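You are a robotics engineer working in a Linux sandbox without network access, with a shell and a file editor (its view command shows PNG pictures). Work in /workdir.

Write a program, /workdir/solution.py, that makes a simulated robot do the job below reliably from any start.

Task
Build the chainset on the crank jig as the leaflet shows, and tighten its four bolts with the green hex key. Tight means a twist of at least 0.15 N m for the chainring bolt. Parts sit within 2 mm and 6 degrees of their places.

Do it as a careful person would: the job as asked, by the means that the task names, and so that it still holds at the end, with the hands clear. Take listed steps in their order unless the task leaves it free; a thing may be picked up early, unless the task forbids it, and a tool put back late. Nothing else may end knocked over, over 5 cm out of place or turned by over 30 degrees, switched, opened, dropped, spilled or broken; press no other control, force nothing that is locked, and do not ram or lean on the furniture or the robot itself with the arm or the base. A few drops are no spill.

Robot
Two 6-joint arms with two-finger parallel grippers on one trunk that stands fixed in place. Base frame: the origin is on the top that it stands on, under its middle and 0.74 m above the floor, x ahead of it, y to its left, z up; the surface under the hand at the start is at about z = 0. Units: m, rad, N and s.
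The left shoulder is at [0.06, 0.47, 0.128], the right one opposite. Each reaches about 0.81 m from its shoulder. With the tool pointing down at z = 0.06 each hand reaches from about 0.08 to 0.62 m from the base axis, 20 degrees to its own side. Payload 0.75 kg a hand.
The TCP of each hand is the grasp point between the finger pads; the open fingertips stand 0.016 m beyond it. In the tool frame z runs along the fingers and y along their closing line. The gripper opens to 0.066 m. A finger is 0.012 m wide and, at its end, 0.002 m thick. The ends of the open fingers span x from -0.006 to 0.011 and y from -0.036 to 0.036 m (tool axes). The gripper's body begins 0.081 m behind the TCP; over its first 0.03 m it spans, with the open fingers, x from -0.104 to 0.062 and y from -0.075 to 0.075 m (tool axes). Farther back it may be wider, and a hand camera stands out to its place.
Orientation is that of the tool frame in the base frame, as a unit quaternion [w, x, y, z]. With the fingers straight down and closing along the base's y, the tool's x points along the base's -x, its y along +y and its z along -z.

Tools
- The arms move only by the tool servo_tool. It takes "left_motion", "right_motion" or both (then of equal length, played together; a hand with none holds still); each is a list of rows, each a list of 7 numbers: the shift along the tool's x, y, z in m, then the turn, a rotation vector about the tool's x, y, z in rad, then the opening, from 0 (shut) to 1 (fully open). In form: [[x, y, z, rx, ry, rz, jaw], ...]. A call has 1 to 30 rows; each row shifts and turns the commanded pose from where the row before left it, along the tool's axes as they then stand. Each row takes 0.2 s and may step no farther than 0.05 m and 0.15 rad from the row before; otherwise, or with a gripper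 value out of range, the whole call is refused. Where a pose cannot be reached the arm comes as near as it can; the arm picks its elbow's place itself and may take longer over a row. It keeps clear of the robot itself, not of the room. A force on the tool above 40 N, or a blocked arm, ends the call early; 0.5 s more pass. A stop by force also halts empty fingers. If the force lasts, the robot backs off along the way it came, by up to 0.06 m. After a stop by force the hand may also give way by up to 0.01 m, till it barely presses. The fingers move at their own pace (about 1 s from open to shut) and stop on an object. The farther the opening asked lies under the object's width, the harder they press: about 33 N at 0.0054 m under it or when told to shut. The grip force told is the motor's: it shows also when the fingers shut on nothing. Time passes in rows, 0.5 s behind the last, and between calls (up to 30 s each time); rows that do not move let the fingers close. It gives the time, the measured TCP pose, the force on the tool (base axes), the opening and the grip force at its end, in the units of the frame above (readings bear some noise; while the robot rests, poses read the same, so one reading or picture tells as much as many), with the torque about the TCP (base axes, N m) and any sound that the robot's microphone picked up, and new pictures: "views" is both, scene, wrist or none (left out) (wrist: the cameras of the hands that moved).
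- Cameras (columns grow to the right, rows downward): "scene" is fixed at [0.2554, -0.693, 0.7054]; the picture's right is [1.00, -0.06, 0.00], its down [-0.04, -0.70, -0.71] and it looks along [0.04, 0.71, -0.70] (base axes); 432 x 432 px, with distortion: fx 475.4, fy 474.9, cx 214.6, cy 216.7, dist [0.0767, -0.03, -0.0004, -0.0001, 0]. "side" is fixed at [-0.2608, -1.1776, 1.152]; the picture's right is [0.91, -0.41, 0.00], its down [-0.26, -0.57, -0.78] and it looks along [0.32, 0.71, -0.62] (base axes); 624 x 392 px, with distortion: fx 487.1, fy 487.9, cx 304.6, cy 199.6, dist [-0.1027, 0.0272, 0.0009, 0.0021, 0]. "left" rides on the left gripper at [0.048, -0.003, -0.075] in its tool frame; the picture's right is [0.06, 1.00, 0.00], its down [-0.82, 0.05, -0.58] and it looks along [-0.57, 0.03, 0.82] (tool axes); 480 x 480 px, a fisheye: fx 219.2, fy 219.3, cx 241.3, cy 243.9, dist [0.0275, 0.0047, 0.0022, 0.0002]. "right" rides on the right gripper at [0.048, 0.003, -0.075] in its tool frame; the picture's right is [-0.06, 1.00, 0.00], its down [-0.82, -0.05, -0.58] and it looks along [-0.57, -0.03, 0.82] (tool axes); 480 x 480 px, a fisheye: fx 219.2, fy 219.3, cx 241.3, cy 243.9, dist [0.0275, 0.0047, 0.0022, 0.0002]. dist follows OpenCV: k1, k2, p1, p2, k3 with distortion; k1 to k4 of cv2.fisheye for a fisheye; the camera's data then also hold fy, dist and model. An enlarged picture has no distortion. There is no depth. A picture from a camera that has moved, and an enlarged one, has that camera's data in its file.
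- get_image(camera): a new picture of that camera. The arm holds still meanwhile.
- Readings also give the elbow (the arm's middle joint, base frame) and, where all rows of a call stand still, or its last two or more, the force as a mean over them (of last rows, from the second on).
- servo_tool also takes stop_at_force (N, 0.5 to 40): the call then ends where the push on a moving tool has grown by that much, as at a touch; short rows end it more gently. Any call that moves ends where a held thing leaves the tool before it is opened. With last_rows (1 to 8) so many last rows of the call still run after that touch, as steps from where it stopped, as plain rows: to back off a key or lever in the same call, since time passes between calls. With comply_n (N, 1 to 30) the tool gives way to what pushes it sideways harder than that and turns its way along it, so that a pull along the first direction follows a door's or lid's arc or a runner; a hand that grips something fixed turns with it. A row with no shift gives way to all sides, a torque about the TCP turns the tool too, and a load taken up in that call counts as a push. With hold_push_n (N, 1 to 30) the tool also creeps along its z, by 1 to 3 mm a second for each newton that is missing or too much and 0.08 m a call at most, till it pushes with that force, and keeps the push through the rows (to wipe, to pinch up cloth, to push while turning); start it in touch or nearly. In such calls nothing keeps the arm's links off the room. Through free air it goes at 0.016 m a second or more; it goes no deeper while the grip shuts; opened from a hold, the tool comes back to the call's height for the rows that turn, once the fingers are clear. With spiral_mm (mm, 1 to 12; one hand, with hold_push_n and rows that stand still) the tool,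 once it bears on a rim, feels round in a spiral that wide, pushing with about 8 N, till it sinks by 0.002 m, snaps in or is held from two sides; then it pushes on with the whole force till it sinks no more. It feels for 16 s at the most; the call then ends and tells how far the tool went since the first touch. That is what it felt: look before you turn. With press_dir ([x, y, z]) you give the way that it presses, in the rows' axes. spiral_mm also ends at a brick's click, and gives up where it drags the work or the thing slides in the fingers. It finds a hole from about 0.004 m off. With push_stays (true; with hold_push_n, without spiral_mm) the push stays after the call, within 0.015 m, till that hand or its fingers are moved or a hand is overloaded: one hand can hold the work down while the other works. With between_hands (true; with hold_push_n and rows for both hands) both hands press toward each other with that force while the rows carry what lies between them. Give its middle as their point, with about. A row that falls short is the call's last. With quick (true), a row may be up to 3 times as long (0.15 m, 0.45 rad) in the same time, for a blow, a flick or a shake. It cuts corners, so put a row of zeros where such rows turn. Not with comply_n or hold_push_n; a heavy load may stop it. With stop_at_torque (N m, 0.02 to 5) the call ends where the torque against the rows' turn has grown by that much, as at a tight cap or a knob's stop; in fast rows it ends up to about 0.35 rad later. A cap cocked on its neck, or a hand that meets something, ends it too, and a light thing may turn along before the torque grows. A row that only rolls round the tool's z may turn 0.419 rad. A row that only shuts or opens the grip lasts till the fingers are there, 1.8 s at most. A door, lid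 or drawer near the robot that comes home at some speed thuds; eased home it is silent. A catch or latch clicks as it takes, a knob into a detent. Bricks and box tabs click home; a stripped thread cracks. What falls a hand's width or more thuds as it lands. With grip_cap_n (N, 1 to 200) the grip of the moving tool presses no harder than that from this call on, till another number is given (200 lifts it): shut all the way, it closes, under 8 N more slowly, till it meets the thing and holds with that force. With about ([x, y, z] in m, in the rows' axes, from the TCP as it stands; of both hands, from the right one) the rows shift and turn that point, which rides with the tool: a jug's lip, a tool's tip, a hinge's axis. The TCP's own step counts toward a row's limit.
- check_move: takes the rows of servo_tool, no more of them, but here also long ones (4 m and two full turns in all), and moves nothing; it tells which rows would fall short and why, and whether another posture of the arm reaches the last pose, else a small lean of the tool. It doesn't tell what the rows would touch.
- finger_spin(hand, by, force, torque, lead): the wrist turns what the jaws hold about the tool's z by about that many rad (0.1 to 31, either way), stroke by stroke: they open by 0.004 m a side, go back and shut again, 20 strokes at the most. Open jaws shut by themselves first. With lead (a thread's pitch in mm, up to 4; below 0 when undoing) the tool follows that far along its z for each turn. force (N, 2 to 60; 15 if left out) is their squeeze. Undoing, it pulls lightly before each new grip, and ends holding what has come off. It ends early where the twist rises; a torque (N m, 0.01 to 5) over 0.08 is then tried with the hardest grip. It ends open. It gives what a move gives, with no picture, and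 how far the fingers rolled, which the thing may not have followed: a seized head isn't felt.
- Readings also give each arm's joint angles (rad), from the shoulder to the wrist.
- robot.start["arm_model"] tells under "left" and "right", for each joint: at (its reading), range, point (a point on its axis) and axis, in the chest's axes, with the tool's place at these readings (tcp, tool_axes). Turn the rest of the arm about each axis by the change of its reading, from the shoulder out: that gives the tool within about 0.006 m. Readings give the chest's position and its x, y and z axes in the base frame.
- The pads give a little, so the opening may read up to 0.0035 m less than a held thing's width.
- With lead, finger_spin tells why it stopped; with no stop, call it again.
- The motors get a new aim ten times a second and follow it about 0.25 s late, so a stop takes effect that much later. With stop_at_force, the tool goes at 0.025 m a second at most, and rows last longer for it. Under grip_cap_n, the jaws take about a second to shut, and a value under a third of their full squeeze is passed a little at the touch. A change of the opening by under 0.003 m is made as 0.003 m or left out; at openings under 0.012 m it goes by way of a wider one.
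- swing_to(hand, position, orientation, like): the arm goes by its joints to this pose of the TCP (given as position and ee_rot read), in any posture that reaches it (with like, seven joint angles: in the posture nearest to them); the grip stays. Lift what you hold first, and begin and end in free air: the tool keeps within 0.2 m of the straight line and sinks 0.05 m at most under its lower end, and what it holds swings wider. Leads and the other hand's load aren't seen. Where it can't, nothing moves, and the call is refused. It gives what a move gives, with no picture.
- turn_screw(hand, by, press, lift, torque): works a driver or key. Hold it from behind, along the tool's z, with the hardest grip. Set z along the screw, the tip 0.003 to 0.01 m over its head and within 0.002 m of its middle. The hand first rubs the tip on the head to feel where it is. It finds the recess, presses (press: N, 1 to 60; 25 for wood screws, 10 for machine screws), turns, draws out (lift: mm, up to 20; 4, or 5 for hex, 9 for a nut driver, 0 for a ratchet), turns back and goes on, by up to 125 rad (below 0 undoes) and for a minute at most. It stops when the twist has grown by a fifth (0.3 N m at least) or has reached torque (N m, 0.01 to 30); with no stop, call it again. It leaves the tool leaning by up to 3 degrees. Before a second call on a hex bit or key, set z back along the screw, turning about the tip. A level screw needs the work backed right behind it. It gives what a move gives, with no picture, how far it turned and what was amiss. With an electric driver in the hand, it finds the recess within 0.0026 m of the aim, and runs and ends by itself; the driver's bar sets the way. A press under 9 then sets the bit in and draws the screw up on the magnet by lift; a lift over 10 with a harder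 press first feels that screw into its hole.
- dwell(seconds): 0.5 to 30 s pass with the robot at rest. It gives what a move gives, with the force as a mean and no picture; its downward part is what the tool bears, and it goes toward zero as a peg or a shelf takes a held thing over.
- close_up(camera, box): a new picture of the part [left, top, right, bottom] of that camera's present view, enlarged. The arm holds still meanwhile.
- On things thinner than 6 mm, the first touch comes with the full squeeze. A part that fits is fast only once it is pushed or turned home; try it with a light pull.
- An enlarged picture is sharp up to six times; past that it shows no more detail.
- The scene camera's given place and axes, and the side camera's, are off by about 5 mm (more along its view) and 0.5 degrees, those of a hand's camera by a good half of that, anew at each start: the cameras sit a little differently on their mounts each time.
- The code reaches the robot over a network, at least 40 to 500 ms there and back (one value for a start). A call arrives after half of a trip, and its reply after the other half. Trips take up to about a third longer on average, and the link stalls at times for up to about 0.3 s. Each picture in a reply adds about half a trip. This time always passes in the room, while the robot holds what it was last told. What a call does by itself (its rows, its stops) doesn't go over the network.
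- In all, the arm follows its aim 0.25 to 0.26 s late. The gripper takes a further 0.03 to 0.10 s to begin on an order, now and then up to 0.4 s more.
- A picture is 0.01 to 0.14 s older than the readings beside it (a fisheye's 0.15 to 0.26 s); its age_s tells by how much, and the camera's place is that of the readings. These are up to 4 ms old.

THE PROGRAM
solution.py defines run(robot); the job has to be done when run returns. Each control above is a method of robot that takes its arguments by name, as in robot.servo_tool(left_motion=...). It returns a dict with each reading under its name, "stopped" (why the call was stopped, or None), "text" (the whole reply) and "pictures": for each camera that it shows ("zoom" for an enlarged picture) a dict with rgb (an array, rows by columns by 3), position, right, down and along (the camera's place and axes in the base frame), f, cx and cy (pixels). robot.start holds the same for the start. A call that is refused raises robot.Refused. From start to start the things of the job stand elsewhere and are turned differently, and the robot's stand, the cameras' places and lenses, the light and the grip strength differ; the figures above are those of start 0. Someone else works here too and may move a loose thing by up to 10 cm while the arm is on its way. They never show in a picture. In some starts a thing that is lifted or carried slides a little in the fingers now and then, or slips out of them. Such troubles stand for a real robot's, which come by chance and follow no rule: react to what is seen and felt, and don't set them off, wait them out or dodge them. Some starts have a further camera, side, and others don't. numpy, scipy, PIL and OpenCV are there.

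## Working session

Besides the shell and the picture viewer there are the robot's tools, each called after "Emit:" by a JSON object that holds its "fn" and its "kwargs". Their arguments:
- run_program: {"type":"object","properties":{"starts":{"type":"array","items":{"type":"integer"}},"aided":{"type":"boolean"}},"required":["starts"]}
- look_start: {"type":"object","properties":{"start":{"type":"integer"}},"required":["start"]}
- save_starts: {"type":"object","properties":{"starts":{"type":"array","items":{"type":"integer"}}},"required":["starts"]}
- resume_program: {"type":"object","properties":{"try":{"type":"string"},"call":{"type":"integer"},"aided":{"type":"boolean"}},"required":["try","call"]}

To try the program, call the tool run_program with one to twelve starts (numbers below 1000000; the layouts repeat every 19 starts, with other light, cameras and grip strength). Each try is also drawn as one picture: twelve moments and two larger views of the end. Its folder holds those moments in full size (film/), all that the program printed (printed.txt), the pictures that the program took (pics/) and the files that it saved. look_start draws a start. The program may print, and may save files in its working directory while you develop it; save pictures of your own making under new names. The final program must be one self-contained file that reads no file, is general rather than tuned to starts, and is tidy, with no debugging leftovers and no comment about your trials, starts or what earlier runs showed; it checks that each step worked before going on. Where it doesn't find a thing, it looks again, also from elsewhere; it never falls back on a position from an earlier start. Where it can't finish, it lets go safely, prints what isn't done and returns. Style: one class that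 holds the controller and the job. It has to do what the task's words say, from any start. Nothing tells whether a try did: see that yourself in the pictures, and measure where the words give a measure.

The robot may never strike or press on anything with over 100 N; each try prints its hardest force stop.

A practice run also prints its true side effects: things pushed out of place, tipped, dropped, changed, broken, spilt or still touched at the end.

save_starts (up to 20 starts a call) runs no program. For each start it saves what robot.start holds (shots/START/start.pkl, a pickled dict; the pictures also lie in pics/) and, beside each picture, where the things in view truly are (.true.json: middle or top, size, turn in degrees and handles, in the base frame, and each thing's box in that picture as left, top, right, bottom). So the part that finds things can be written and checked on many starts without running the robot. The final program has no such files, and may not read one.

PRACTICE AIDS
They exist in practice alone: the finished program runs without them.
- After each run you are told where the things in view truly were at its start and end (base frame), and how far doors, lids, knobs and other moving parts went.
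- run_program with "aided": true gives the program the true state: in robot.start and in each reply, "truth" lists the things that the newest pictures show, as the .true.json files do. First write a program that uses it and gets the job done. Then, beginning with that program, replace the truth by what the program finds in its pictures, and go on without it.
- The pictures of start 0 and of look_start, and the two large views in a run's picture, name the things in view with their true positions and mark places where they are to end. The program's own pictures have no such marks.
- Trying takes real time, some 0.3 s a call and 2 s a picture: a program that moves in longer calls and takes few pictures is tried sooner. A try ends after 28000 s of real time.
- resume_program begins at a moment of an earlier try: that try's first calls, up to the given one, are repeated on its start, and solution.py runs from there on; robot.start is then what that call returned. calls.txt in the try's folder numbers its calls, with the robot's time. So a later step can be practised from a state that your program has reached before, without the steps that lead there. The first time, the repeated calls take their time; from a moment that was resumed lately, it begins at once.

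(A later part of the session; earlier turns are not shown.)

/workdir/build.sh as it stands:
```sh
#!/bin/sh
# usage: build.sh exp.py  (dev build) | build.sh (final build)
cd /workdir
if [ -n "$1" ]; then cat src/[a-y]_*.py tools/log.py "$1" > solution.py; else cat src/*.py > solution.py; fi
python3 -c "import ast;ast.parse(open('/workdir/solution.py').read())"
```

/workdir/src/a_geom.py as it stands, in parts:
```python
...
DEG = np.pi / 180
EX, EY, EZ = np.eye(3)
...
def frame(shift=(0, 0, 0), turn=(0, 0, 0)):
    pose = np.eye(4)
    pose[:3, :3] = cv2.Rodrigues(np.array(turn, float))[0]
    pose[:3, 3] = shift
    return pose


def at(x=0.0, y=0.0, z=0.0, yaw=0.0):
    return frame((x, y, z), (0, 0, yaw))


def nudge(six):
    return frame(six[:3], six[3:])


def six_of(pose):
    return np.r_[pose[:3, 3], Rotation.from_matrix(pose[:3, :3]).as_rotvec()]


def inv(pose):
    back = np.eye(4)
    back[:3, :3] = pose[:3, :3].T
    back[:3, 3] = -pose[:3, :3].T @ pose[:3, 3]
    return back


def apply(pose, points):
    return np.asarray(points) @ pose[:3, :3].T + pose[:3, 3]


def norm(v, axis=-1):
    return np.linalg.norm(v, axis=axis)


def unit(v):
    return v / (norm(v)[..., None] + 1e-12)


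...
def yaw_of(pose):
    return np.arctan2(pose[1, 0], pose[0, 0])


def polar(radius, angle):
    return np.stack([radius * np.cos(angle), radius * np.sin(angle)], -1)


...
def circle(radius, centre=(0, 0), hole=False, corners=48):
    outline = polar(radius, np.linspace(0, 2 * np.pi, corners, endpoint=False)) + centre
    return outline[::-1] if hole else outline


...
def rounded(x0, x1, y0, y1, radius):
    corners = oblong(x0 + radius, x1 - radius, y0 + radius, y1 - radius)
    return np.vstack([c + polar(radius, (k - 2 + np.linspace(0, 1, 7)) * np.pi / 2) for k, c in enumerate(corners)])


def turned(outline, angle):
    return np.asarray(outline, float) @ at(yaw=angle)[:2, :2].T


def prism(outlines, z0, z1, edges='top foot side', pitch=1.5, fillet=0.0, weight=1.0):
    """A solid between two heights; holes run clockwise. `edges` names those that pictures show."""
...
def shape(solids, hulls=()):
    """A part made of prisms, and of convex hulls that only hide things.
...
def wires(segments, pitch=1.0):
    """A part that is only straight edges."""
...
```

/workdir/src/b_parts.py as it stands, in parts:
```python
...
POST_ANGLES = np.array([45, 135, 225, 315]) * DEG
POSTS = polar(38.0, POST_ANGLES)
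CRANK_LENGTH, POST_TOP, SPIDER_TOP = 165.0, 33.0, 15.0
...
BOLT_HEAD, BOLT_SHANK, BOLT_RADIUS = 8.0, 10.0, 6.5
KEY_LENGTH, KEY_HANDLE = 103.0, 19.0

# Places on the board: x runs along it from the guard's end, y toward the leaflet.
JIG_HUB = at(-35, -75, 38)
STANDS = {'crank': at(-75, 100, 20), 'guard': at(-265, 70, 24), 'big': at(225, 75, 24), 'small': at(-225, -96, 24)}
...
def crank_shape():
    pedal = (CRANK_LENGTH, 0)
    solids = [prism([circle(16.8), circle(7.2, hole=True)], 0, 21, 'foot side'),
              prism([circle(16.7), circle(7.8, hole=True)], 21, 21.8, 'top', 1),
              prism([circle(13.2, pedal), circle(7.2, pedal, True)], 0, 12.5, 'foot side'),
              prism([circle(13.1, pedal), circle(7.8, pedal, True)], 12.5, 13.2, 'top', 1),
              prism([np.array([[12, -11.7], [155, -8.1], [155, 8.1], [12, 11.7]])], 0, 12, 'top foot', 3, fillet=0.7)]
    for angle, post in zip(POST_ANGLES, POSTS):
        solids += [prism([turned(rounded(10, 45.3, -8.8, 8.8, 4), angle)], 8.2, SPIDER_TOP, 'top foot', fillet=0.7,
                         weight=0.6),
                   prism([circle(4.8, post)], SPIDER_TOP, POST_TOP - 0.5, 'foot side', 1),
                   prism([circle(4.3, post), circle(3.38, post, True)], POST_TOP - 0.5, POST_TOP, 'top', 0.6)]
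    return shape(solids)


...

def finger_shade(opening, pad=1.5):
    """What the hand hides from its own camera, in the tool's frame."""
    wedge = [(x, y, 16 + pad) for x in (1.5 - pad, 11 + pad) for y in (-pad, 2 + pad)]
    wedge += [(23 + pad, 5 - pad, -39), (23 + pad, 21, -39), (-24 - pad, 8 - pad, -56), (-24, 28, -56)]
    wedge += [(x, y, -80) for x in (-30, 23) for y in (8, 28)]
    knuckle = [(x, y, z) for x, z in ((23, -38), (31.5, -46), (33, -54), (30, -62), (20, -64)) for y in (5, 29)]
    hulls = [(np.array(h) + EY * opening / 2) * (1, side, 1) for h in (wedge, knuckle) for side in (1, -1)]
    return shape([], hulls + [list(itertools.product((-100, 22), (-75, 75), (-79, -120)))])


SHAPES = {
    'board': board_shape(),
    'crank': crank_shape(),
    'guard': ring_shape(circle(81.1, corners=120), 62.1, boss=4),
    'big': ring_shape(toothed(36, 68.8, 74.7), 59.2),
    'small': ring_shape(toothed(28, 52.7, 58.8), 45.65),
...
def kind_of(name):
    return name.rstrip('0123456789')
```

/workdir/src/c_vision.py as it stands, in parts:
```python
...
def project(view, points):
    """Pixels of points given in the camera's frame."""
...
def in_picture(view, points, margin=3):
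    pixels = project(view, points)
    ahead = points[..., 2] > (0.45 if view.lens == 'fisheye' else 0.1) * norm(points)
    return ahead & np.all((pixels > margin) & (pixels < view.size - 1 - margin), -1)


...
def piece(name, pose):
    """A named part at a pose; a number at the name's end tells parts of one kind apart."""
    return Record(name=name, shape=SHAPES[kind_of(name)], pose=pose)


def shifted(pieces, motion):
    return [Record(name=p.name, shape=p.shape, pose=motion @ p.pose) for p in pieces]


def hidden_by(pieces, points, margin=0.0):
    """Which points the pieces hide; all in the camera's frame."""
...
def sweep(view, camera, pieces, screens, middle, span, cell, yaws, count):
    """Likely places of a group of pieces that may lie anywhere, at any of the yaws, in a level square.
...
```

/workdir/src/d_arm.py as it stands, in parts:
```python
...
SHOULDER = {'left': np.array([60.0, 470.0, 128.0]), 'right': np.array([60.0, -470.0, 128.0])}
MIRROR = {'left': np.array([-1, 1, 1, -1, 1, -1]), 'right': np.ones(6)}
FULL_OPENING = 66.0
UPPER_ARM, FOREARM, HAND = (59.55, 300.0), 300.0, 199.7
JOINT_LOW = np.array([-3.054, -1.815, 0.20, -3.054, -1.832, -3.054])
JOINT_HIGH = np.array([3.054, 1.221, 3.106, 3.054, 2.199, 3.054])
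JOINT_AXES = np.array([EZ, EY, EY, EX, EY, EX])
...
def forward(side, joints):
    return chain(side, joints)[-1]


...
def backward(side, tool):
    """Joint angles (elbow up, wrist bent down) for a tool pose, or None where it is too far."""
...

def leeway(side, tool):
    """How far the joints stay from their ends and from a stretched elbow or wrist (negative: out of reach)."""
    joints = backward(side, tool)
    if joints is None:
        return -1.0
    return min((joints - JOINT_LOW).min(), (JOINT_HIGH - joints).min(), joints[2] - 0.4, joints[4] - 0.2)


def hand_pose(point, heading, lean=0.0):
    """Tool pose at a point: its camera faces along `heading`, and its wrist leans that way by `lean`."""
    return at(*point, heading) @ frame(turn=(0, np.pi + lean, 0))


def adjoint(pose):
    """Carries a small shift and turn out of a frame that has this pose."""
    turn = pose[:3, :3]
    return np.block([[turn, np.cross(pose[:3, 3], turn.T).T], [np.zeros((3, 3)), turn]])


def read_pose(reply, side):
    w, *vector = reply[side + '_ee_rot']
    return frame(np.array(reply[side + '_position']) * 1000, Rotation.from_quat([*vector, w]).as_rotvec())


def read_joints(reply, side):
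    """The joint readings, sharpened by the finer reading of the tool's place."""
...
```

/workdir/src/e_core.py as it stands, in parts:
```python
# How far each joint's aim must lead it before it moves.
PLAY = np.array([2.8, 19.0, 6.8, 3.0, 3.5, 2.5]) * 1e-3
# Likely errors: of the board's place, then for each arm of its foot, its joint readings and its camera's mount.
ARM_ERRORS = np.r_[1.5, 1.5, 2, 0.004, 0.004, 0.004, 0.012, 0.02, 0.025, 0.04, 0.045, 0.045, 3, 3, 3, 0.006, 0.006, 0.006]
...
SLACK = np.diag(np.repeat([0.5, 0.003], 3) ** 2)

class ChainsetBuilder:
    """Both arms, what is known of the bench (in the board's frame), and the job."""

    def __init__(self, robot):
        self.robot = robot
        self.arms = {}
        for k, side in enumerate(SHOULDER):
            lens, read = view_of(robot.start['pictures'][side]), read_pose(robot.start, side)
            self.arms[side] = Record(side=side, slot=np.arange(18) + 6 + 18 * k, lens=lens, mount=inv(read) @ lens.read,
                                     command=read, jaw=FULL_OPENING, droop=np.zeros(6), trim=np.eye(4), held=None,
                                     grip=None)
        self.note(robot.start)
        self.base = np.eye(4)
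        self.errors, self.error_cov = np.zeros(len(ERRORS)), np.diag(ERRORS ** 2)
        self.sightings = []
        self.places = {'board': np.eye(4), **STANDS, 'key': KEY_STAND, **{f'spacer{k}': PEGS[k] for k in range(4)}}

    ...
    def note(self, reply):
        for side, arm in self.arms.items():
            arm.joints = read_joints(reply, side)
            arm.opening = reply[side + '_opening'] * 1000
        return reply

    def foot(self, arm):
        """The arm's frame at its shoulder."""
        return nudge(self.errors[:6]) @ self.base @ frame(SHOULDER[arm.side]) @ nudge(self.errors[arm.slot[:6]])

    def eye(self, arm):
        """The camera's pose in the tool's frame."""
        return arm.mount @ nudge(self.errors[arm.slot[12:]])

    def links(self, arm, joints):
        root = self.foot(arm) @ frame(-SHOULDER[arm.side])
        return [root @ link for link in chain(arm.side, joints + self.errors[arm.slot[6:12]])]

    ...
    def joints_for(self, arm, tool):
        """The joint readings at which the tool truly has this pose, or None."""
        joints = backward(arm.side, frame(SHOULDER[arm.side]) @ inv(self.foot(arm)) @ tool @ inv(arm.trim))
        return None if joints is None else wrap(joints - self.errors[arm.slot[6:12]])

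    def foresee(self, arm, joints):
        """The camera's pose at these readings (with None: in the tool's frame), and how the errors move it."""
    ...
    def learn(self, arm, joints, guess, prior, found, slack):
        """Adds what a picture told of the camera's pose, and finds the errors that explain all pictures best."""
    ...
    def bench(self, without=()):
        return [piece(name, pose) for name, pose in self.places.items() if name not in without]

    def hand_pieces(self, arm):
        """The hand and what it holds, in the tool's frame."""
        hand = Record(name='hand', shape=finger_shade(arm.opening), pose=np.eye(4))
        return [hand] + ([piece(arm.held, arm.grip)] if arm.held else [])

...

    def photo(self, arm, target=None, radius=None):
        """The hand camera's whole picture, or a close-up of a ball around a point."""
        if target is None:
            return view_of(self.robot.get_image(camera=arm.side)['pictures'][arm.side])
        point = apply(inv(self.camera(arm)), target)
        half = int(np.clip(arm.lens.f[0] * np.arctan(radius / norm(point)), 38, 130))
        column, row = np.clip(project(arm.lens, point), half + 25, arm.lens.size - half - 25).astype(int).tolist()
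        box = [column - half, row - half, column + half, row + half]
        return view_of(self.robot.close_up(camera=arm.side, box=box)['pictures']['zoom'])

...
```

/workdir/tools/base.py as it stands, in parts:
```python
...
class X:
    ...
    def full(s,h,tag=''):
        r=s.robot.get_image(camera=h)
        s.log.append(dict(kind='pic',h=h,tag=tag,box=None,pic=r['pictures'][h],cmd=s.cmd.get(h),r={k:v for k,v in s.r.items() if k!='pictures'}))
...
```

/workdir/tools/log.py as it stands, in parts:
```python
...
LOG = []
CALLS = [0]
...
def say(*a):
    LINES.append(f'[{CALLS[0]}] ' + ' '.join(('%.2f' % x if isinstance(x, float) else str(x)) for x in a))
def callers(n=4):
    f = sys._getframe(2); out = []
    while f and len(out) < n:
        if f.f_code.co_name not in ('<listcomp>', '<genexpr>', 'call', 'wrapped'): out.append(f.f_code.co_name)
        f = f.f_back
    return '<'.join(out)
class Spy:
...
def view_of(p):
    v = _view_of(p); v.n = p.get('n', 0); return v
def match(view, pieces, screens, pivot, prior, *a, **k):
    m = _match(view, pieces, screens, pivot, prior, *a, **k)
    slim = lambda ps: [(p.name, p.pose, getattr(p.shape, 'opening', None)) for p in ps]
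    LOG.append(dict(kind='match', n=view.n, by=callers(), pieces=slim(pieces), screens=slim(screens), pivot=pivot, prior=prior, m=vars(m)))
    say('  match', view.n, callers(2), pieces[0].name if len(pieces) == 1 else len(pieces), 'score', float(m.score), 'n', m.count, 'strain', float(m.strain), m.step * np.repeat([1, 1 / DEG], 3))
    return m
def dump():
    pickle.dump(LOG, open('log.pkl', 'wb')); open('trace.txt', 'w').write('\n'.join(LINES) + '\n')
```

View /workdir/pics/m.png

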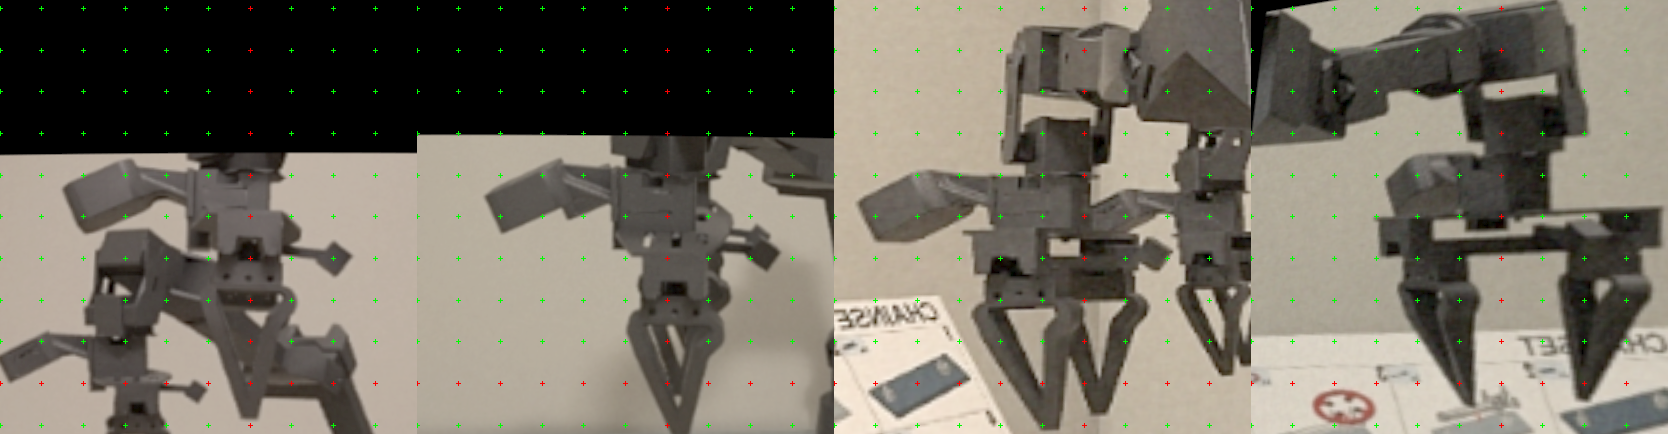

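```bash
cd /workdir && python3 - <<'EOF'
s=open('src/b_parts.py').read()
a=s.index('def finger_shade'); b=s.index('SHAPES = {')
s=s[:a]+s[b:]
s=s.replace('''        solids += [prism([turned(rounded(10, 45.3, -8.8, 8.8, 4), angle)], 8.2, SPIDER_TOP, 'top foot', fillet=0.7,
                         weight=0.6),
                   prism([circle(4.8, post)], SPIDER_TOP, POST_TOP - 0.5, 'foot side', 1),
                   prism([circle(4.3, post), circle(3.38, post, True)], POST_TOP - 0.5, POST_TOP, 'top', 0.6)]
''','''        solids += [prism([turned(rounded(10, 45.3, -8.8, 8.8, 4), angle)], 8.2, SPIDER_TOP, 'top foot', fillet=0.7,
                         weight=0.6),
                   prism([circle(4.8, post)], SPIDER_TOP, POST_TOP - 0.5, 'foot side', 1),
                   prism([circle(4.3, post), circle(3.38, post, True)], POST_TOP - 0.5, POST_TOP, 'top', 0.5)]
''')
s+='''def holds(kind, pose):
    """Where a part at this pose can be pinched: point, closing direction, width, depths of the tips, and cost."""
    found = []
    if kind == 'crank':
        found = [((x, 0, 6), EY, 21.5, (8, 5.5), abs(x - 56) / 30) for x in (56, 70, 85)]
    if kind in RIMS:
        inner, outer = RIMS[kind]
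        for angle in np.arange(0, 360, 90)[:, None] + RIM_SPOTS[kind]:
            found += [((*polar((inner + outer) / 2, a * DEG), 1.5), (*polar(1, a * DEG), 0), outer - inner, (5, 3, 1.4),
                       0.6) for a in angle]
        if kind != 'small':
            found += [((*polar(45, a), 1.5), (*polar(1, a + np.pi / 2), 0), 19, (5, 3, 1.4), 0) for a in POST_ANGLES]
    if kind == 'spacer':
        found = [((0, 0, 2.5), (*polar(1, a * DEG), 0), 16.5, (3.5, 2.3), 0) for a in range(0, 180, 15)]
    found = [(apply(pose, point), pose[:3, :3] @ closing, *rest) for point, closing, *rest in found]
    if kind == 'bolt':
        across = unit(np.cross(EZ, pose[:3, 2]))
        found = [(apply(pose, (0, 0, BOLT_SHANK + BOLT_HEAD / 2)), across, 13, (5,), 0)]
    return found


'''
s=s.replace("KEY_LENGTH, KEY_HANDLE = 103.0, 19.0\n","""KEY_LENGTH, KEY_HANDLE = 103.0, 19.0
RIMS = {'guard': (62.1, 81.1), 'big': (59.2, 74.7), 'small': (45.65, 58.8)}
RIM_SPOTS = {'guard': (-20, 0, 20), 'big': (-20, 0, 20), 'small': (-90 / 7, 0, 90 / 7)}
""")
open('src/b_parts.py','w').write(s)

s=open('src/d_arm.py').read()
a=s.index('def leeway'); b=s.index('def hand_pose')
s=s[:a]+'''def leeway(side, joints):
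    """How far the joints stay from their ends and from a stretched elbow or wrist (negative: out of reach)."""
    if joints is None:
        return -1.0
    elbow = SHOULDER[side][1] + np.sin(joints[0]) * (UPPER_ARM[0] * np.cos(joints[1]) + UPPER_ARM[1] * np.sin(joints[1]))
    return min((joints - JOINT_LOW).min(), (JOINT_HIGH - joints).min(), joints[2] - 0.4, joints[4] - 0.2,
               (ELBOW_LEFTMOST - elbow) / 100)


'''+s[b:]
s=s.replace("FULL_OPENING = 66.0\n","FULL_OPENING, ELBOW_LEFTMOST = 66.0, 490.0\n")
s+='''# ---------------------------------------------------------------- hands (in the tool's frame)

TIP_Z, TIP_MIDDLE, TIP_HALF = 15.55, 3.2, 4.96
HAND_BOXES = [((-22, 24), (-76, 76), (-105, -79)), ((-110, -30), (-24, 24), (-140, -88)),
              ((-32, 32), (-35, 35), (-225, -105)), ((24, 63), (-12, 12), (-88, -63))]
HAND_POINTS = np.vstack([list(itertools.product(*(np.linspace(*span, int(np.ptp(span) / 18) + 2) for span in box)))
                         for box in HAND_BOXES])


def finger_section(back):
    """The spans in x and y of a finger, so far behind its tip; y counts from the half opening."""
    return ((TIP_MIDDLE - TIP_HALF - 0.345 * back, TIP_MIDDLE + TIP_HALF + 0.189 * back),
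            (0.096 * back - 0.09, 1.5 + 0.465 * back))


def both_fingers(points, opening):
    return [(np.array(points) + EY * opening / 2) * (1, side, 1) for side in (1, -1)]


def finger_points(opening):
    points = [(x, y, TIP_Z - back) for back in (0, 2, 5, 9, 14, 20, 27, 35, 44, 54, 65, 78)
              for x, y in itertools.product(*(np.linspace(*span, n) for span, n in zip(finger_section(back), (5, 3))))]
    return np.vstack(both_fingers(points + list(itertools.product([31], (5, 17, 29), (-44, -60))), opening))


def finger_outline(opening):
    """The fingers' edges that their own camera sees against the bench."""
    ((far, near), (inner, outer)), ((far_up, near_up), (inner_up, outer_up)) = finger_section(0), finger_section(34)
    edges = [((far + 0.5, inner, TIP_Z), (near - 0.5, inner, TIP_Z)), ((far, inner, TIP_Z), (far_up, inner_up, TIP_Z - 34)),
             ((near, outer, TIP_Z), (near_up, outer_up, TIP_Z - 34))]
    return Record(name='fingers', shape=wires(np.vstack(both_fingers(edges, opening)), 0.7), pose=np.eye(4))


def finger_shade(opening, pad=0.8):
    """What the hand hides from a camera."""
    wedge = [(x, y, TIP_Z - back) for back in (-pad, 72)
             for x, y in itertools.product(*(np.add(span, (-pad, pad)) for span in finger_section(back)))]
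    wedge += list(itertools.product((-27, 22), (7, 34), [-80]))
    knuckle = [(x, y, z) for x, z in ((19, -36), (30, -45), (32, -54), (29, -62), (19, -64)) for y in (4, 30)]
    hulls = both_fingers(wedge, opening) + both_fingers(knuckle, opening)
    hulls += [list(itertools.product(*box)) for box in HAND_BOXES[:3]]
    return Record(name='hand', shape=shape([], hulls), pose=np.eye(4))


def pinch_pose(point, heading, lean, depth):
    """The tool's pose with the middle of its pads at a point and the lowest corner of its tips `depth` below."""
    back = max(0.3, (depth - TIP_HALF * abs(np.sin(lean))) / np.cos(lean))
    aside = np.sign(lean) * max(0.0, TIP_HALF - (depth - back * np.cos(lean)) / max(abs(np.sin(lean)), 1e-6))
    return hand_pose(point, heading, lean) @ at(aside - TIP_MIDDLE, 0, back - TIP_Z)


# ---------------------------------------------------------------- room on the bench

MAP_CORNER, MAP_SIZE = np.array([-700, -600]), np.array([1400, 1100])
LEAFLET_FOOT, LEAFLET_HALF = 172, 330


def terrain(pieces, pillars):
    """Heights of all that stands on the bench, a cell to the millimetre, widened by each of several margins."""
    x, y = (np.arange(size) + corner for size, corner in zip(MAP_SIZE, MAP_CORNER))
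    heights = np.outer(np.clip(2.2 * (y - LEAFLET_FOOT), 0, 280), np.abs(x) < LEAFLET_HALF).astype(np.float32)
    patches = [(top, [circle(radius, centre[:2])]) for centre, radius, top in pillars]
    for p in pieces:
        for solid in p.shape.solids:
            rings = [[apply(p.pose, np.c_[o, np.full(len(o), z)]) for o in solid.outlines]
                     for z in (solid.low[2], solid.high[2])]
            corners = np.vstack(rings[0] + rings[1])
            flat = abs(p.pose[2, 2]) > 0.9
            outlines = rings[1] if flat else [cv2.convexHull(corners[:, :2].astype(np.float32))[:, 0]]
            patches.append((corners[:, 2].max(), [o[:, :2] for o in outlines]))
    drawn = np.zeros_like(heights)
    for top, outlines in sorted(patches, key=lambda patch: patch[0]):
        cv2.fillPoly(drawn, [np.rint((o - MAP_CORNER) * 16).astype(np.int32) for o in outlines], float(top), shift=4)
    return {margin: cv2.dilate(np.maximum(heights, drawn), cv2.getStructuringElement(cv2.MORPH_ELLIPSE, (2 * margin + 1,) * 2))
            for margin in (0, 2, 4, 10)}


def height_at(heights, points):
    cells = np.clip(np.rint(np.asarray(points)[..., :2] - MAP_CORNER).astype(int), 0, MAP_SIZE - 1)
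    return heights[cells[..., 1], cells[..., 0]]


def headroom(heights, points):
    return (points[:, 2] - height_at(heights, points)).min()


def crowding(ground, tool, fingers):
    """A cost for how near the hand comes to other things; infinite where it would touch them."""
    body = headroom(ground[10], apply(tool, HAND_POINTS))
    points = apply(tool, fingers)
    if body < 5 or headroom(ground[0], points) < -0.5:
        return np.inf
    return max(0, 15 - body) / 10 + sum(cost for margin, cost in ((2, 1.5), (4, 0.5))
                                        if headroom(ground[margin], points) < -0.5)


'''
open('src/d_arm.py','w').write(s)

s=open('src/e_core.py').read()
s=s.replace('''        hand = Record(name='hand', shape=finger_shade(arm.opening), pose=np.eye(4))
        return [hand] + (''','''        return [finger_shade(arm.opening)] + (''')
a=s.index('    def photo(')
s=s[:a]
s=s.replace("grip=None)","grip=None, blur=SLACK)")
s=s.replace("PLAY = np.array([2.8, 19.0, 6.8, 3.0, 3.5, 2.5]) * 1e-3\n","PLAY = np.array([2.4, 19.0, 6.3, 3.4, 3.5, 3.5]) * 1e-3\nSCATTER = np.array([1.2, 3.0, 2.5, 2.2, 2.5, 2.2]) * 1e-3\n")
open('src/e_core.py','w').write(s)
EOF
cat > src/f_look.py <<'EOF'
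    def screens(self, arm):
        """Both hands and their loads, in the frame of this arm's camera."""
        return [p for other in self.arms.values()
                for p in shifted(self.hand_pieces(other), inv(self.camera(arm)) @ self.tool(other))]

    def photo(self, arm, points, pad):
        """A close-up, by the hand's camera, of those of the points that the fingers leave in sight."""
        points = apply(inv(self.camera(arm)), np.atleast_2d(points))
        shown = in_picture(arm.lens, points, 40) & ~hidden_by(shifted([finger_shade(arm.opening)], inv(self.eye(arm))), points)
        points = points[shown] if shown.any() else points
        pixels = project(arm.lens, points)
        half = int(np.clip(np.ptp(pixels, axis=0).max() / 2 + arm.lens.f[0] * np.arctan(pad / norm(points).min()), 38, 140))
        middle = (pixels.min(0) + pixels.max(0)) / 2 - arm.lens.centre
        column, row = (arm.lens.centre + unit(middle) * min(norm(middle), 230 - half)).astype(int).tolist()
        reply = self.robot.close_up(camera=arm.side, box=[column - half, row - half, column + half, row + half])
        return view_of(reply['pictures']['zoom'])

    def take_bearings(self, arm, view, unsure=()):
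        """Tells from the known things in a picture where the camera is."""
        camera = self.camera(arm)
        slopes = self.foresee(arm, arm.joints)[1]
        arm.blur = 2 * (slopes @ self.error_cov @ slopes.T + SLACK)
        things = shifted(self.bench(), inv(camera))
        screens = self.screens(arm) + [p for p in things if p.name in unsure]
        found = match(view, [p for p in things if p.name not in unsure], screens, np.eye(4), arm.blur)
        if found.score < 0.3 or found.count < 40:
            return False
        self.learn(arm, arm.joints, camera, arm.blur, found, SLACK)
        arm.trim = inv(self.links(arm, arm.joints)[-1]) @ camera @ inv(found.motion) @ inv(self.eye(arm))
        arm.blur = np.linalg.inv(np.linalg.inv(4 * found.cov) + np.linalg.inv(arm.blur))
        return True

    def study_fingers(self, arm):
        """Tells from the fingers' outline how the camera sits on the hand."""
        view = self.photo(arm, apply(self.tool(arm), (0, 0, 0)), arm.opening + 12)
        mount = arm.slot[12:]
        prior = 2 * self.error_cov[np.ix_(mount, mount)] + SLACK
        found = match(view, shifted([finger_outline(arm.opening)], inv(self.eye(arm))), [], np.eye(4), prior)
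        if found.score > 0.6:
            self.learn(arm, None, self.eye(arm), prior, found, 0.02 * SLACK)
            arm.trim = np.eye(4)
        return found.score > 0.6

    def find_board(self, pictures):
        kit, trials = self.bench(), []
        for picture in pictures:
            view = view_of(picture)
            for score, pose in sweep(view, view.read, kit, [], np.array([350, 0, 18.0]), 560, 4,
                                     np.arange(0, 360, 2) * DEG, 1):
                seen = inv(view.read) @ pose
                found = match(view, shifted(kit, seen), [], seen, np.diag([8, 8, 6, 0.01, 0.01, 0.025]) ** 2)
                trials.append((score + found.score, pose @ nudge(found.step)))
        score, pose = max(trials, key=lambda trial: trial[0])
        self.base = inv(at(*pose[:2, 3], 0, yaw_of(pose)))
        return score > 0.42

    def measure(self, arm, view, name, guess, spread):
        """The pose of a part near a guess, and how well the picture bears it out."""
        camera = self.camera(arm)
        seen = inv(camera) @ guess
        screens = [p for p in self.screens(arm) + shifted(self.bench(), inv(camera)) if p.name != name]
        pivot = inv(camera) @ frame(apply(guess, MIDDLES[kind_of(name)]))
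        prior = np.diag(np.square(spread)) + adjoint(inv(pivot)) @ arm.blur @ adjoint(inv(pivot)).T
        found = match(view, [piece(name, seen)], screens, pivot, prior)
        return camera @ found.motion @ seen, found.score

    def measure_grip(self, arm, view, widen=1.0):
        """Tells how the held part lies in the fingers; false if it is not to be seen there."""
        back = inv(self.eye(arm))
        screens = [p for p in self.screens(arm) if p.name != arm.held] + shifted(self.bench(), inv(self.camera(arm)))
        prior = np.diag(np.square(widen * np.array([1.2, 0.7, 1.2, 0.025, 0.04, 0.025])))
        found = match(view, [piece(arm.held, back @ arm.grip)], screens, back @ at(TIP_MIDDLE, 0, TIP_Z - 3), prior)
        if found.score > SURE:
            arm.grip = inv(back) @ found.motion @ back @ arm.grip
        return found.score > SURE or (widen < 2 and self.measure_grip(arm, view, 3.5))

EOF
cat > src/g_move.py <<'EOF'
    # ------------------------------------------------------------ moving

    def ground(self, without=()):
        pillars = [(self.base[:3, 3], 60, 600)]
        pillars += [(self.foot(arm)[:3, 3], *size) for arm in self.arms.values() for size in ((105, 25), (75, 80), (55, 170))]
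        return terrain(self.bench(without), pillars)

    def ease(self, arm, tool):
        return leeway(arm.side, self.joints_for(arm, tool))

    def play(self, arm, aims, rest=1):
        """Sends the motors a run of aims (joint angles), a row each."""
        rows, jaw = [], float(arm.jaw / FULL_OPENING)
        for aim in aims:
            step = six_of(inv(arm.command) @ forward(arm.side, np.clip(aim, JOINT_LOW + 0.02, JOINT_HIGH - 0.02)))
            parts = int(max(norm(step[:3]) / 48, norm(step[3:]) / 0.145)) + 1
            for way in [arm.command @ nudge(step * (k + 1) / parts) for k in range(parts)]:
                rows.append((six_of(inv(arm.command) @ way) * np.repeat([0.001, 1], 3)).tolist() + [jaw])
                arm.command = way
        rows += [[0.0] * 6 + [jaw]] * rest
        for first in range(0, len(rows), 30):
            reply = self.note(self.robot.servo_tool(**{arm.side + '_motion': rows[first:first + 30]}))
            if reply['stopped'] or 'out of reach' in reply['text']:
                arm.command = read_pose(reply, arm.side)
                raise RuntimeError(f'the {arm.side} arm did not finish a move')

    def steer(self, arm, path, rest=1, free=True):
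        """Takes the joints through these readings, with their aims leading by their play and droop."""
        aims, start, turned_at, way = [], arm.joints, arm.joints, np.zeros(6)
        for joints in path:
            going = (np.abs(joints - turned_at) > 0.4 * SCATTER) | ((joints - turned_at) * way > 0)
            way, turned_at = np.where(going, np.sign(joints - turned_at), way), np.where(going, joints, turned_at)
            aims.append(joints + PLAY * way + arm.droop)
        self.play(arm, aims, rest)
        if free:
            arm.droop = np.clip(arm.droop + 0.35 * np.abs(way) * np.clip(path[-1] - arm.joints, -0.02, 0.02), -0.04, 0.04)

    def set_jaw(self, arm, opening):
        rest = 2 + int(abs(opening - arm.opening) / 12)
        arm.jaw = min(opening, FULL_OPENING)
        self.play(arm, [], rest)

    def within_reach(self, arm, tool):
        """Joint readings for a pose on the way, drawn toward the shoulder if it lies too far."""
        inward = unit((self.foot(arm) - tool)[:3, 3] * (1, 1, 0))
        for shift in range(0, 150, 3):
            joints = self.joints_for(arm, frame(inward * shift) @ tool)
            if joints is not None and joints[2] > 0.4 and joints[4] < JOINT_HIGH[4] - 0.03:
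                return joints
        raise RuntimeError(f'the {arm.side} arm cannot reach a pose on its way')

    def line(self, arm, start, goal, pace):
        step = six_of(inv(start) @ goal)
        count = int(max(norm(step[:3]), 250 * norm(step[3:])) / pace) + 1
        return [self.within_reach(arm, start @ nudge(step * (k + 1) / count)) for k in range(count)]

    def slide(self, arm, goal, pace=10.0, free=True):
        """Moves the tool in a straight line, by `pace` millimetres a row."""
        self.steer(arm, self.line(arm, self.tool(arm), goal, pace), free=free)

    def travel(self, arm, goal):
        """Takes the tool and its load to a pose in free air, over all that stands between."""
        start, end = self.tool(arm), self.within_reach(arm, goal)
        step = six_of(inv(start) @ goal)
        count = int(max(norm(step[:3]) / 24, norm(step[3:]) / 0.09, np.abs(end - arm.joints).max() / 0.09)) + 1
        shares = np.arange(count + 1) / count
        shares = 0.5 * shares + 0.5 * np.sin(shares * np.pi / 2) ** 2
        poses = [self.tool(arm, arm.joints + (end - arm.joints) * share) for share in shares]
        load = apply(arm.grip, SHAPES[kind_of(arm.held)].samples[::4, :3]) if arm.held else np.zeros((0, 3))
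        points, heights = np.vstack([HAND_POINTS, finger_points(max(arm.opening, arm.jaw)), load]), self.ground()[10]
        fine = [self.tool(arm, arm.joints + (end - arm.joints) * share) for share in np.linspace(0, 1, 3 * count + 1)]
        cruise = max(pose[2, 3] + 16 - headroom(heights, apply(pose, points)) for pose in fine)
        poses = [at(z=max(0, cruise - pose[2, 3])) @ pose for pose in poses]
        path = self.line(arm, start, poses[0], 15) + [self.within_reach(arm, pose) for pose in poses[1:]]
        self.steer(arm, path + self.line(arm, poses[-1], self.tool(arm, end), 15))

    def park(self, arm):
        goal = nudge(self.errors[:6]) @ self.base @ PARKED[arm.side]
        if norm(six_of(inv(self.tool(arm)) @ goal) * np.repeat([1, 150], 3)) > 40:
            self.travel(arm, goal)

    def other(self, arm):
        return self.arms['left' if arm.side == 'right' else 'right']

    def settle(self, arm, goal, point, limits, above=0.0, tries=8):
        """Trims the joints till a point of the tool is within `limits` (level, height, tilt, yaw) of its goal.

        The joints stick and slip, so as few as possible are moved. With `above` the tool stays so much short
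        of the goal along the way that the shoulder alone would take it.
        """
        weights = 1 / np.array(limits)[[0, 0, 1, 2, 2, 3]]
        for tries_left in range(tries, -1, -1):
            tool = self.tool(arm)
            axes = np.array([link[:3, :3] @ axis for link, axis in zip(self.links(arm, arm.joints), JOINT_AXES)])
            levers = apply(tool, point) - np.array(self.links(arm, arm.joints))[:6, :3, 3]
            slopes = np.c_[np.cross(axes, levers), axes].T
            sinking = slopes[:, 1] / slopes[2, 1]
            miss = np.r_[apply(goal, point) - apply(tool, point), six_of(goal @ inv(tool))[3:]] + above * sinking
            scale = np.diag(weights)
            if above:
                scale[:2, 2] = -weights[:2] * sinking[:2]
            miss, slopes = scale @ miss, scale @ slopes
            if max(norm(miss[:2]), abs(miss[2]), norm(miss[3:5]), abs(miss[5])) < 1 or not tries_left:
                return bool(tries_left)
            options = []
            for used in list(itertools.product((0, 1), repeat=6))[1:]:
                turns = np.linalg.lstsq(slopes * used, miss, rcond=None)[0]
                options.append((np.sum((miss - slopes @ turns) ** 2) + 0.15 * np.sum((slopes * used * SCATTER) ** 2), turns))
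            turns = min(options, key=lambda option: option[0])[1]
            run_up = np.sign(turns.round(6)) * np.maximum(self.RUN_UP * SCATTER - np.abs(turns), 0)
            self.steer(arm, [arm.joints - run_up] * 2 * bool(run_up.any()) + [arm.joints + turns])

EOF
cat > src/h_handle.py <<'EOF'
    # ------------------------------------------------------------ taking and placing

    def strain(self, arm, tool, rise):
        """A cost for how hard a pose, and one above it, is to reach."""
        ease = min(self.ease(arm, tool), self.ease(arm, at(z=rise) @ tool) + 0.05)
        return np.inf if ease < 0.07 else 6 * max(0, 0.4 - ease) + 0.05 * abs(self.joints_for(arm, tool)[5])

    def plan(self, name, seats, sides=('left', 'right'), leans=None):
        """The best arm, pinch and seat for taking a part from where it lies to one of the seats, or None."""
        kind, pose, ground = kind_of(name), self.places[name], self.ground([name])
        picks = []
        for point, closing, width, depths, extra in holds(kind, pose):
            for gap in (5, 2.5):
                fingers = finger_points(width + 2 * gap)
                for flip, lean, depth in itertools.product((1, -1), leans or LEANS[kind], depths):
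                    tool = pinch_pose(point, np.arctan2(closing[1], closing[0]) + flip * np.pi / 2, lean * DEG, depth)
                    cost = extra + (5 - gap) / 4 + 0.4 * (depths[0] - depth) + abs(lean - (leans or LEANS[kind])[0]) / 40
                    cost += crowding(ground, tool, fingers)
                    if kind != 'spacer' and (inv(tool) @ pose)[0, 3] < -15:
                        cost += 2
                    picks += [Record(cost=cost + self.strain(self.arms[side], tool, 30), arm=self.arms[side], name=name,
                                     grip=inv(tool) @ pose, width=width, gap=gap) for side in sides if cost < np.inf]
        best, least = None, np.inf
        for pick in sorted(picks, key=lambda p: p.cost)[:400]:
            if pick.cost >= least:
                break
            fingers = finger_points(pick.width + 4)
            for seat, extra in seats:
                tool = seat @ inv(pick.grip)
                cost = pick.cost + extra + self.strain(pick.arm, tool, 25)
                if cost < least:
                    squeeze, drop = min((crowding(ground, at(z=drop) @ tool, fingers) + 0.1 * drop, drop) for drop in DROPS[kind])
                    if cost + squeeze < least:
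                        best, least = Record(**vars(pick), seat=seat, drop=drop), cost + squeeze
        return best

    def outline(self, name, pose):
        return apply(pose, SHAPES[kind_of(name)].samples[::5, :3])

    def check_place(self, arm, name, spread):
        """Looks at a part where it should lie, and notes where it does; false if it is not there."""
        view = self.photo(arm, self.outline(name, self.places[name]), 28)
        self.take_bearings(arm, view, [name])
        pose, score = self.measure(arm, view, name, self.places[name], spread)
        if score > SURE:
            self.places[name] = pose
        return score > SURE

    def take(self, plan):
        """Pinches and lifts a part as planned."""
        arm, name = plan.arm, plan.name
        expected = self.places[name]
        self.park(self.other(arm))
        arm.jaw = max(plan.width + 2 * plan.gap, 30)
        self.travel(arm, at(z=40) @ expected @ inv(plan.grip))
        for above, spread in ((40, (3, 3, 0.5, 0.01, 0.01, 0.06)), (16, (0.7, 0.7, 0.3, 0.01, 0.01, 0.02))):
            if not self.check_place(arm, name, spread):
                raise LookupError(f'the {name} is no longer where it was')
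            arm.jaw = plan.width + 2 * plan.gap
            goal = self.places[name] @ inv(plan.grip)
            self.slide(arm, at(z=16 if above > 16 else 9) @ goal)
        pad = (TIP_MIDDLE, 0, TIP_Z)
        self.settle(arm, goal, pad, (0.9, 3, 0.03, 0.03), above=9, tries=4)
        self.sink(arm, goal)
        self.set_jaw(arm, 0)
        if not plan.width - 5 < arm.opening < plan.width + 2:
            raise LookupError(f'the fingers missed the {name}')
        arm.held, arm.grip = name, inv(self.tool(arm)) @ self.places.pop(name)
        self.slide(arm, at(z=25) @ self.tool(arm), 6)

    def sink(self, arm, goal, within=0.8, tries=3):
        """Lowers the tool to a goal's height by the shoulder alone; gives how far it stays above."""
        for _ in range(tries):
            short = (self.tool(arm) - goal)[2, 3]
            if abs(short) > within:
                rate = (self.tool(arm, arm.joints + 1e-3 * SHOULDER_ONLY) - self.tool(arm))[2, 3] / 1e-3
                count = int(abs(short) / 3) + 2
                self.steer(arm, [arm.joints - SHOULDER_ONLY * short / rate * (k + 1) / count for k in range(count)], free=False)
        return (self.tool(arm) - goal)[2, 3]

    def check_load(self, arm, around):
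        """Looks at the held part and the place below it."""
        load = self.outline(arm.held, self.tool(arm) @ arm.grip)
        view = self.photo(arm, np.vstack([load, around]), 14)
        if not self.measure_grip(arm, view):
            raise LookupError(f'the {arm.held} has left the fingers')
        self.take_bearings(arm, view)

    def fit_on(self, plan, entry):
        """Threads the held part on to what it sits on, which stands out by `entry`, and lets it go there."""
        arm, name, seat = plan.arm, plan.name, plan.seat
        kind = kind_of(name)
        mouth = at(z=entry) @ seat
        self.travel(arm, at(z=14) @ mouth @ inv(arm.grip))
        for _ in range(6):
            self.check_load(arm, self.outline(name, mouth))
            self.slide(arm, at(z=4) @ mouth @ inv(arm.grip), 5)
            self.check_load(arm, self.outline(name, mouth))
            goal = mouth @ inv(arm.grip)
            self.settle(arm, goal, apply(arm.grip, AIMED[kind]), LIMITS[kind], above=3.5)
            short = self.sink(arm, at(z=-5) @ goal, 1.5, 2)
            self.check_load(arm, self.outline(name, mouth))
            say('  sunk', short, six_of(inv(mouth) @ self.tool(arm) @ arm.grip) * np.repeat([1, 1 / DEG], 3))
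            if apply(inv(mouth) @ self.tool(arm) @ arm.grip, BORES[kind])[:, 2].max() < -1.5:
                break
            self.slide(arm, at(z=8) @ goal, 5)
        else:
            raise RuntimeError(f'the {name} would not go on')
        self.slide(arm, at(z=plan.drop + 0.5) @ seat @ inv(arm.grip), 3, free=False)
        self.let_go(arm, plan.width + 5)

    def let_go(self, arm, opening):
        self.places[arm.held] = self.tool(arm) @ arm.grip
        arm.held = None
        self.set_jaw(arm, opening)
        self.slide(arm, at(z=22) @ self.tool(arm), 6)

EOF
cat > src/i_job.py <<'EOF'
    # ------------------------------------------------------------ the job

    def get_ready(self):
        """Finds the board, and learns how each arm's readings err."""
        fixed = [name for name in ('scene', 'side') if name in self.robot.start['pictures']]
        self.find_board([self.robot.start['pictures'][name] for name in fixed])
        for arm in self.arms.values():
            self.take_bearings(arm, arm.lens)
        for arm in self.arms.values():
            turn = Rotation.from_matrix(PARKED[arm.side][:3, :3]).as_quat()
            self.note(self.robot.swing_to(hand=arm.side, position=(PARKED[arm.side][:3, 3] / 1000).tolist(),
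                                          orientation=np.roll(turn, 1).tolist()))
            arm.command = PARKED[arm.side]
        for side, spots in (('right', ((250, -60), (120, 0), (200, 40))), ('left', ((-200, 0), (-60, 40), (-60, -70)))):
            arm = self.arms[side]
            self.park(self.other(arm))
            arm.jaw, studied = 40, 0
            for spot, roll, lean in zip(spots, (-1.4, 0, 1.4), (0.1, 0.4, 0.2)):
                outward = np.r_[spot, 0] - self.foot(arm)[:3, 3]
                poses = [hand_pose(np.r_[spot, 0] - back * unit(outward * (1, 1, 0)) + 150 * EZ,
                                   np.arctan2(outward[1], outward[0]) + roll, lean) for back in (0, 40, -40, 80, 120, 160, 200)]
                self.travel(arm, max(poses, key=lambda pose: min(self.ease(arm, pose), 0.1)))
                self.take_bearings(arm, self.photo(arm, self.camera(arm)[:3, 3] * (1, 1, 0), 150))
                studied += studied < 2 and self.study_fingers(arm)

    def seats(self, name, post=None):
        """The poses, alike by the part's symmetry, in which it belongs, each with a cost."""
        kind = kind_of(name)
        if kind == 'crank':
            return [(JIG_HUB, 0)]
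        hub = self.places['crank'] @ at(z=STACK[kind])
        if post is None:
            return [(hub @ at(yaw=k * np.pi / 2), 0.3 * bool(k)) for k in range(4)]
        return [(hub @ at(*POSTS[post], 0, yaw * DEG), 0) for yaw in range(0, 360, 10)]

EOF
python3 - <<'EOF'
s=open('/workdir/src/e_core.py').read()
s=s.replace('''

class Chain''','''SURE = 0.3
SHOULDER_ONLY = np.eye(6)[1]
PARKED = {'left': hand_pose((380, 390, 220), 0), 'right': hand_pose((340, -400, 240), 0)}
MIDDLES = {'crank': (50, 0, 6), 'guard': (0, 0, 1.5), 'big': (0, 0, 1.5), 'small': (0, 0, 1.5), 'spacer': (0, 0, 2.5),
           'bolt': (0, 0, 11), 'key': (0, 0, 60)}
LEANS = {'crank': (0, 15, -15, 30, -30), 'guard': (0, 15, -15, 30), 'big': (0, 15, -15, 25, 35), 'small': (0, 15, -15, 30),
         'spacer': (30, 35, 38, 20, 10, 0), 'bolt': (0, 15, -15, 30, -30)}
DROPS = {'crank': (0, 3), 'guard': (0, 3, 6), 'big': (0, 2, 4), 'small': (0,), 'spacer': (0, 1, 2.5), 'bolt': (0,)}
AIMED = {**MIDDLES, 'crank': (CRANK_LENGTH / 2, 0, 0), 'spacer': (0, 0, 0), 'bolt': (0, 0, 0), 'key': (0, 0, 0)}
BORES = {'crank': [(0, 0, 0), (CRANK_LENGTH, 0, 0)], **dict.fromkeys(RIMS, np.c_[POSTS, np.zeros(4)]),
         **dict.fromkeys(('spacer', 'bolt', 'key'), [(0, 0, 0)])}
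LIMITS = {'crank': (0.7, 1.5, 0.012, 0.007), **dict.fromkeys(RIMS, (0.5, 1.5, 0.02, 0.008)),
          **dict.fromkeys(('spacer', 'bolt', 'key'), (0.5, 1.5, 0.035, 0.1))}
STACK = {'guard': 15.0, 'big': 22.0, 'spacer': 25.0, 'small': 30.0, 'bolt': POST_TOP - BOLT_SHANK}


class Chain''')
open('/workdir/src/e_core.py','w').write(s)
s=open('/workdir/tools/log.py').read()
s=s.replace("def dump():",'''def traced(name, before=None):
    f = getattr(ChainsetBuilder, name)
    def wrapped(self, *a, **k):
        n0 = CALLS[0]; out = f(self, *a, **k)
        before(self, out, CALLS[0] - n0, *a, **k); return out
    setattr(ChainsetBuilder, name, wrapped)
D6 = np.repeat([1, 1 / DEG], 3)
traced('settle', lambda s, out, n, arm, goal, point, *a, **k: say('  settle', arm.side, out, n, apply(s.tool(arm), point) - apply(goal, point)))
traced('sink', lambda s, out, n, arm, goal, *a, **k: say('  sink', arm.side, n, (s.tool(arm) - goal)[:3, 3]))
traced('set_jaw', lambda s, out, n, arm, o: say('  jaw', arm.side, o, '->', arm.opening, 'F', s.robot.last[arm.side + '_grip_force']))
traced('plan', lambda s, p, n, name, *a, **k: say('PLAN', name, p and (p.arm.side, 'cost %.2f' % p.cost, 'w', p.width, 'gap', p.gap, 'drop', p.drop, 'lean %.0f' % (np.arcsin((s.places[name] @ inv(p.grip))[2, 0]) / DEG), 'origin', p.grip[:3, 3], 'seat yaw %.0f' % (yaw_of(p.seat) / DEG))))
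_steer = ChainsetBuilder.steer
def steer(self, arm, path, rest=1, free=True, **k):
    q0, d0 = arm.joints, arm.droop
    _steer(self, arm, path, rest, free, **k)
    LOG.append(dict(kind='steer', side=arm.side, by=callers(1), q0=q0, goal=path[-1], q=arm.joints, aim=backward(arm.side, arm.command), droop=d0, free=free, held=arm.held, len=len(path)))
ChainsetBuilder.steer = steer
def checkpoint(c, tag):
    state = {k: v for k, v in vars(c).items() if k != 'robot'}
    for a in c.arms.values(): a.lens.rgb = a.lens.slopes = None
    pickle.dump((CALLS[0], state), open(f'ck_{tag}.pkl', 'wb')); say('CHECKPOINT', tag, CALLS[0], 'clock', c.robot.last['clock'])
def restore(robot, pattern):
    import glob
    for f in sorted(glob.glob(pattern), reverse=True):
        n, state = pickle.load(open(f, 'rb'))
        if all(np.abs(a.joints - read_joints(robot.start, h)).max() < 2.5e-3 for h, a in state['arms'].items()):
            c = ChainsetBuilder.__new__(ChainsetBuilder); vars(c).update(state); c.robot = robot; CALLS[0] = n; say('RESTORED', f); return c
    raise SystemError('no checkpoint')
def dump():''')
open('/workdir/tools/log.py','w').write(s)
EOF
cat > exp.py <<'EOF'
def run(robot):
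    t0=time.time()
    try: body(Spy(robot))
    except Exception: traceback.print_exc(limit=-3)
    dump(); print('real %.0f'%(time.time()-t0))
def body(robot):
    c=ChainsetBuilder(robot); c.RUN_UP=3*(int(robot.start['left_position'][0]*1e4)%2); say('RUNUP',c.RUN_UP)
    c.get_ready()
    for name,post in (('crank',None),('guard',None),('big',None),('spacer0',1),('spacer1',2),('spacer2',0),('spacer3',3),('small',None)):
        c.play(c.arms['left'],[],1); checkpoint(c,name)
        p=c.plan(name,c.seats(name,post)); c.take(p)
        c.fit_on(p,13 if name=='crank' else POST_TOP-STACK[kind_of(name)])
        c.places[name]=p.seat; p.arm.jaw=50; c.play(p.arm,[],3)
        ok=c.check_place(p.arm,name,(.7,.7,2,.02,.02,.01)); say('PLACED',name,ok,six_of(inv(p.seat)@c.places[name])*D6)
EOF
./build.sh exp.py && python3 -c "import solution"
```

```text
(no output)
```

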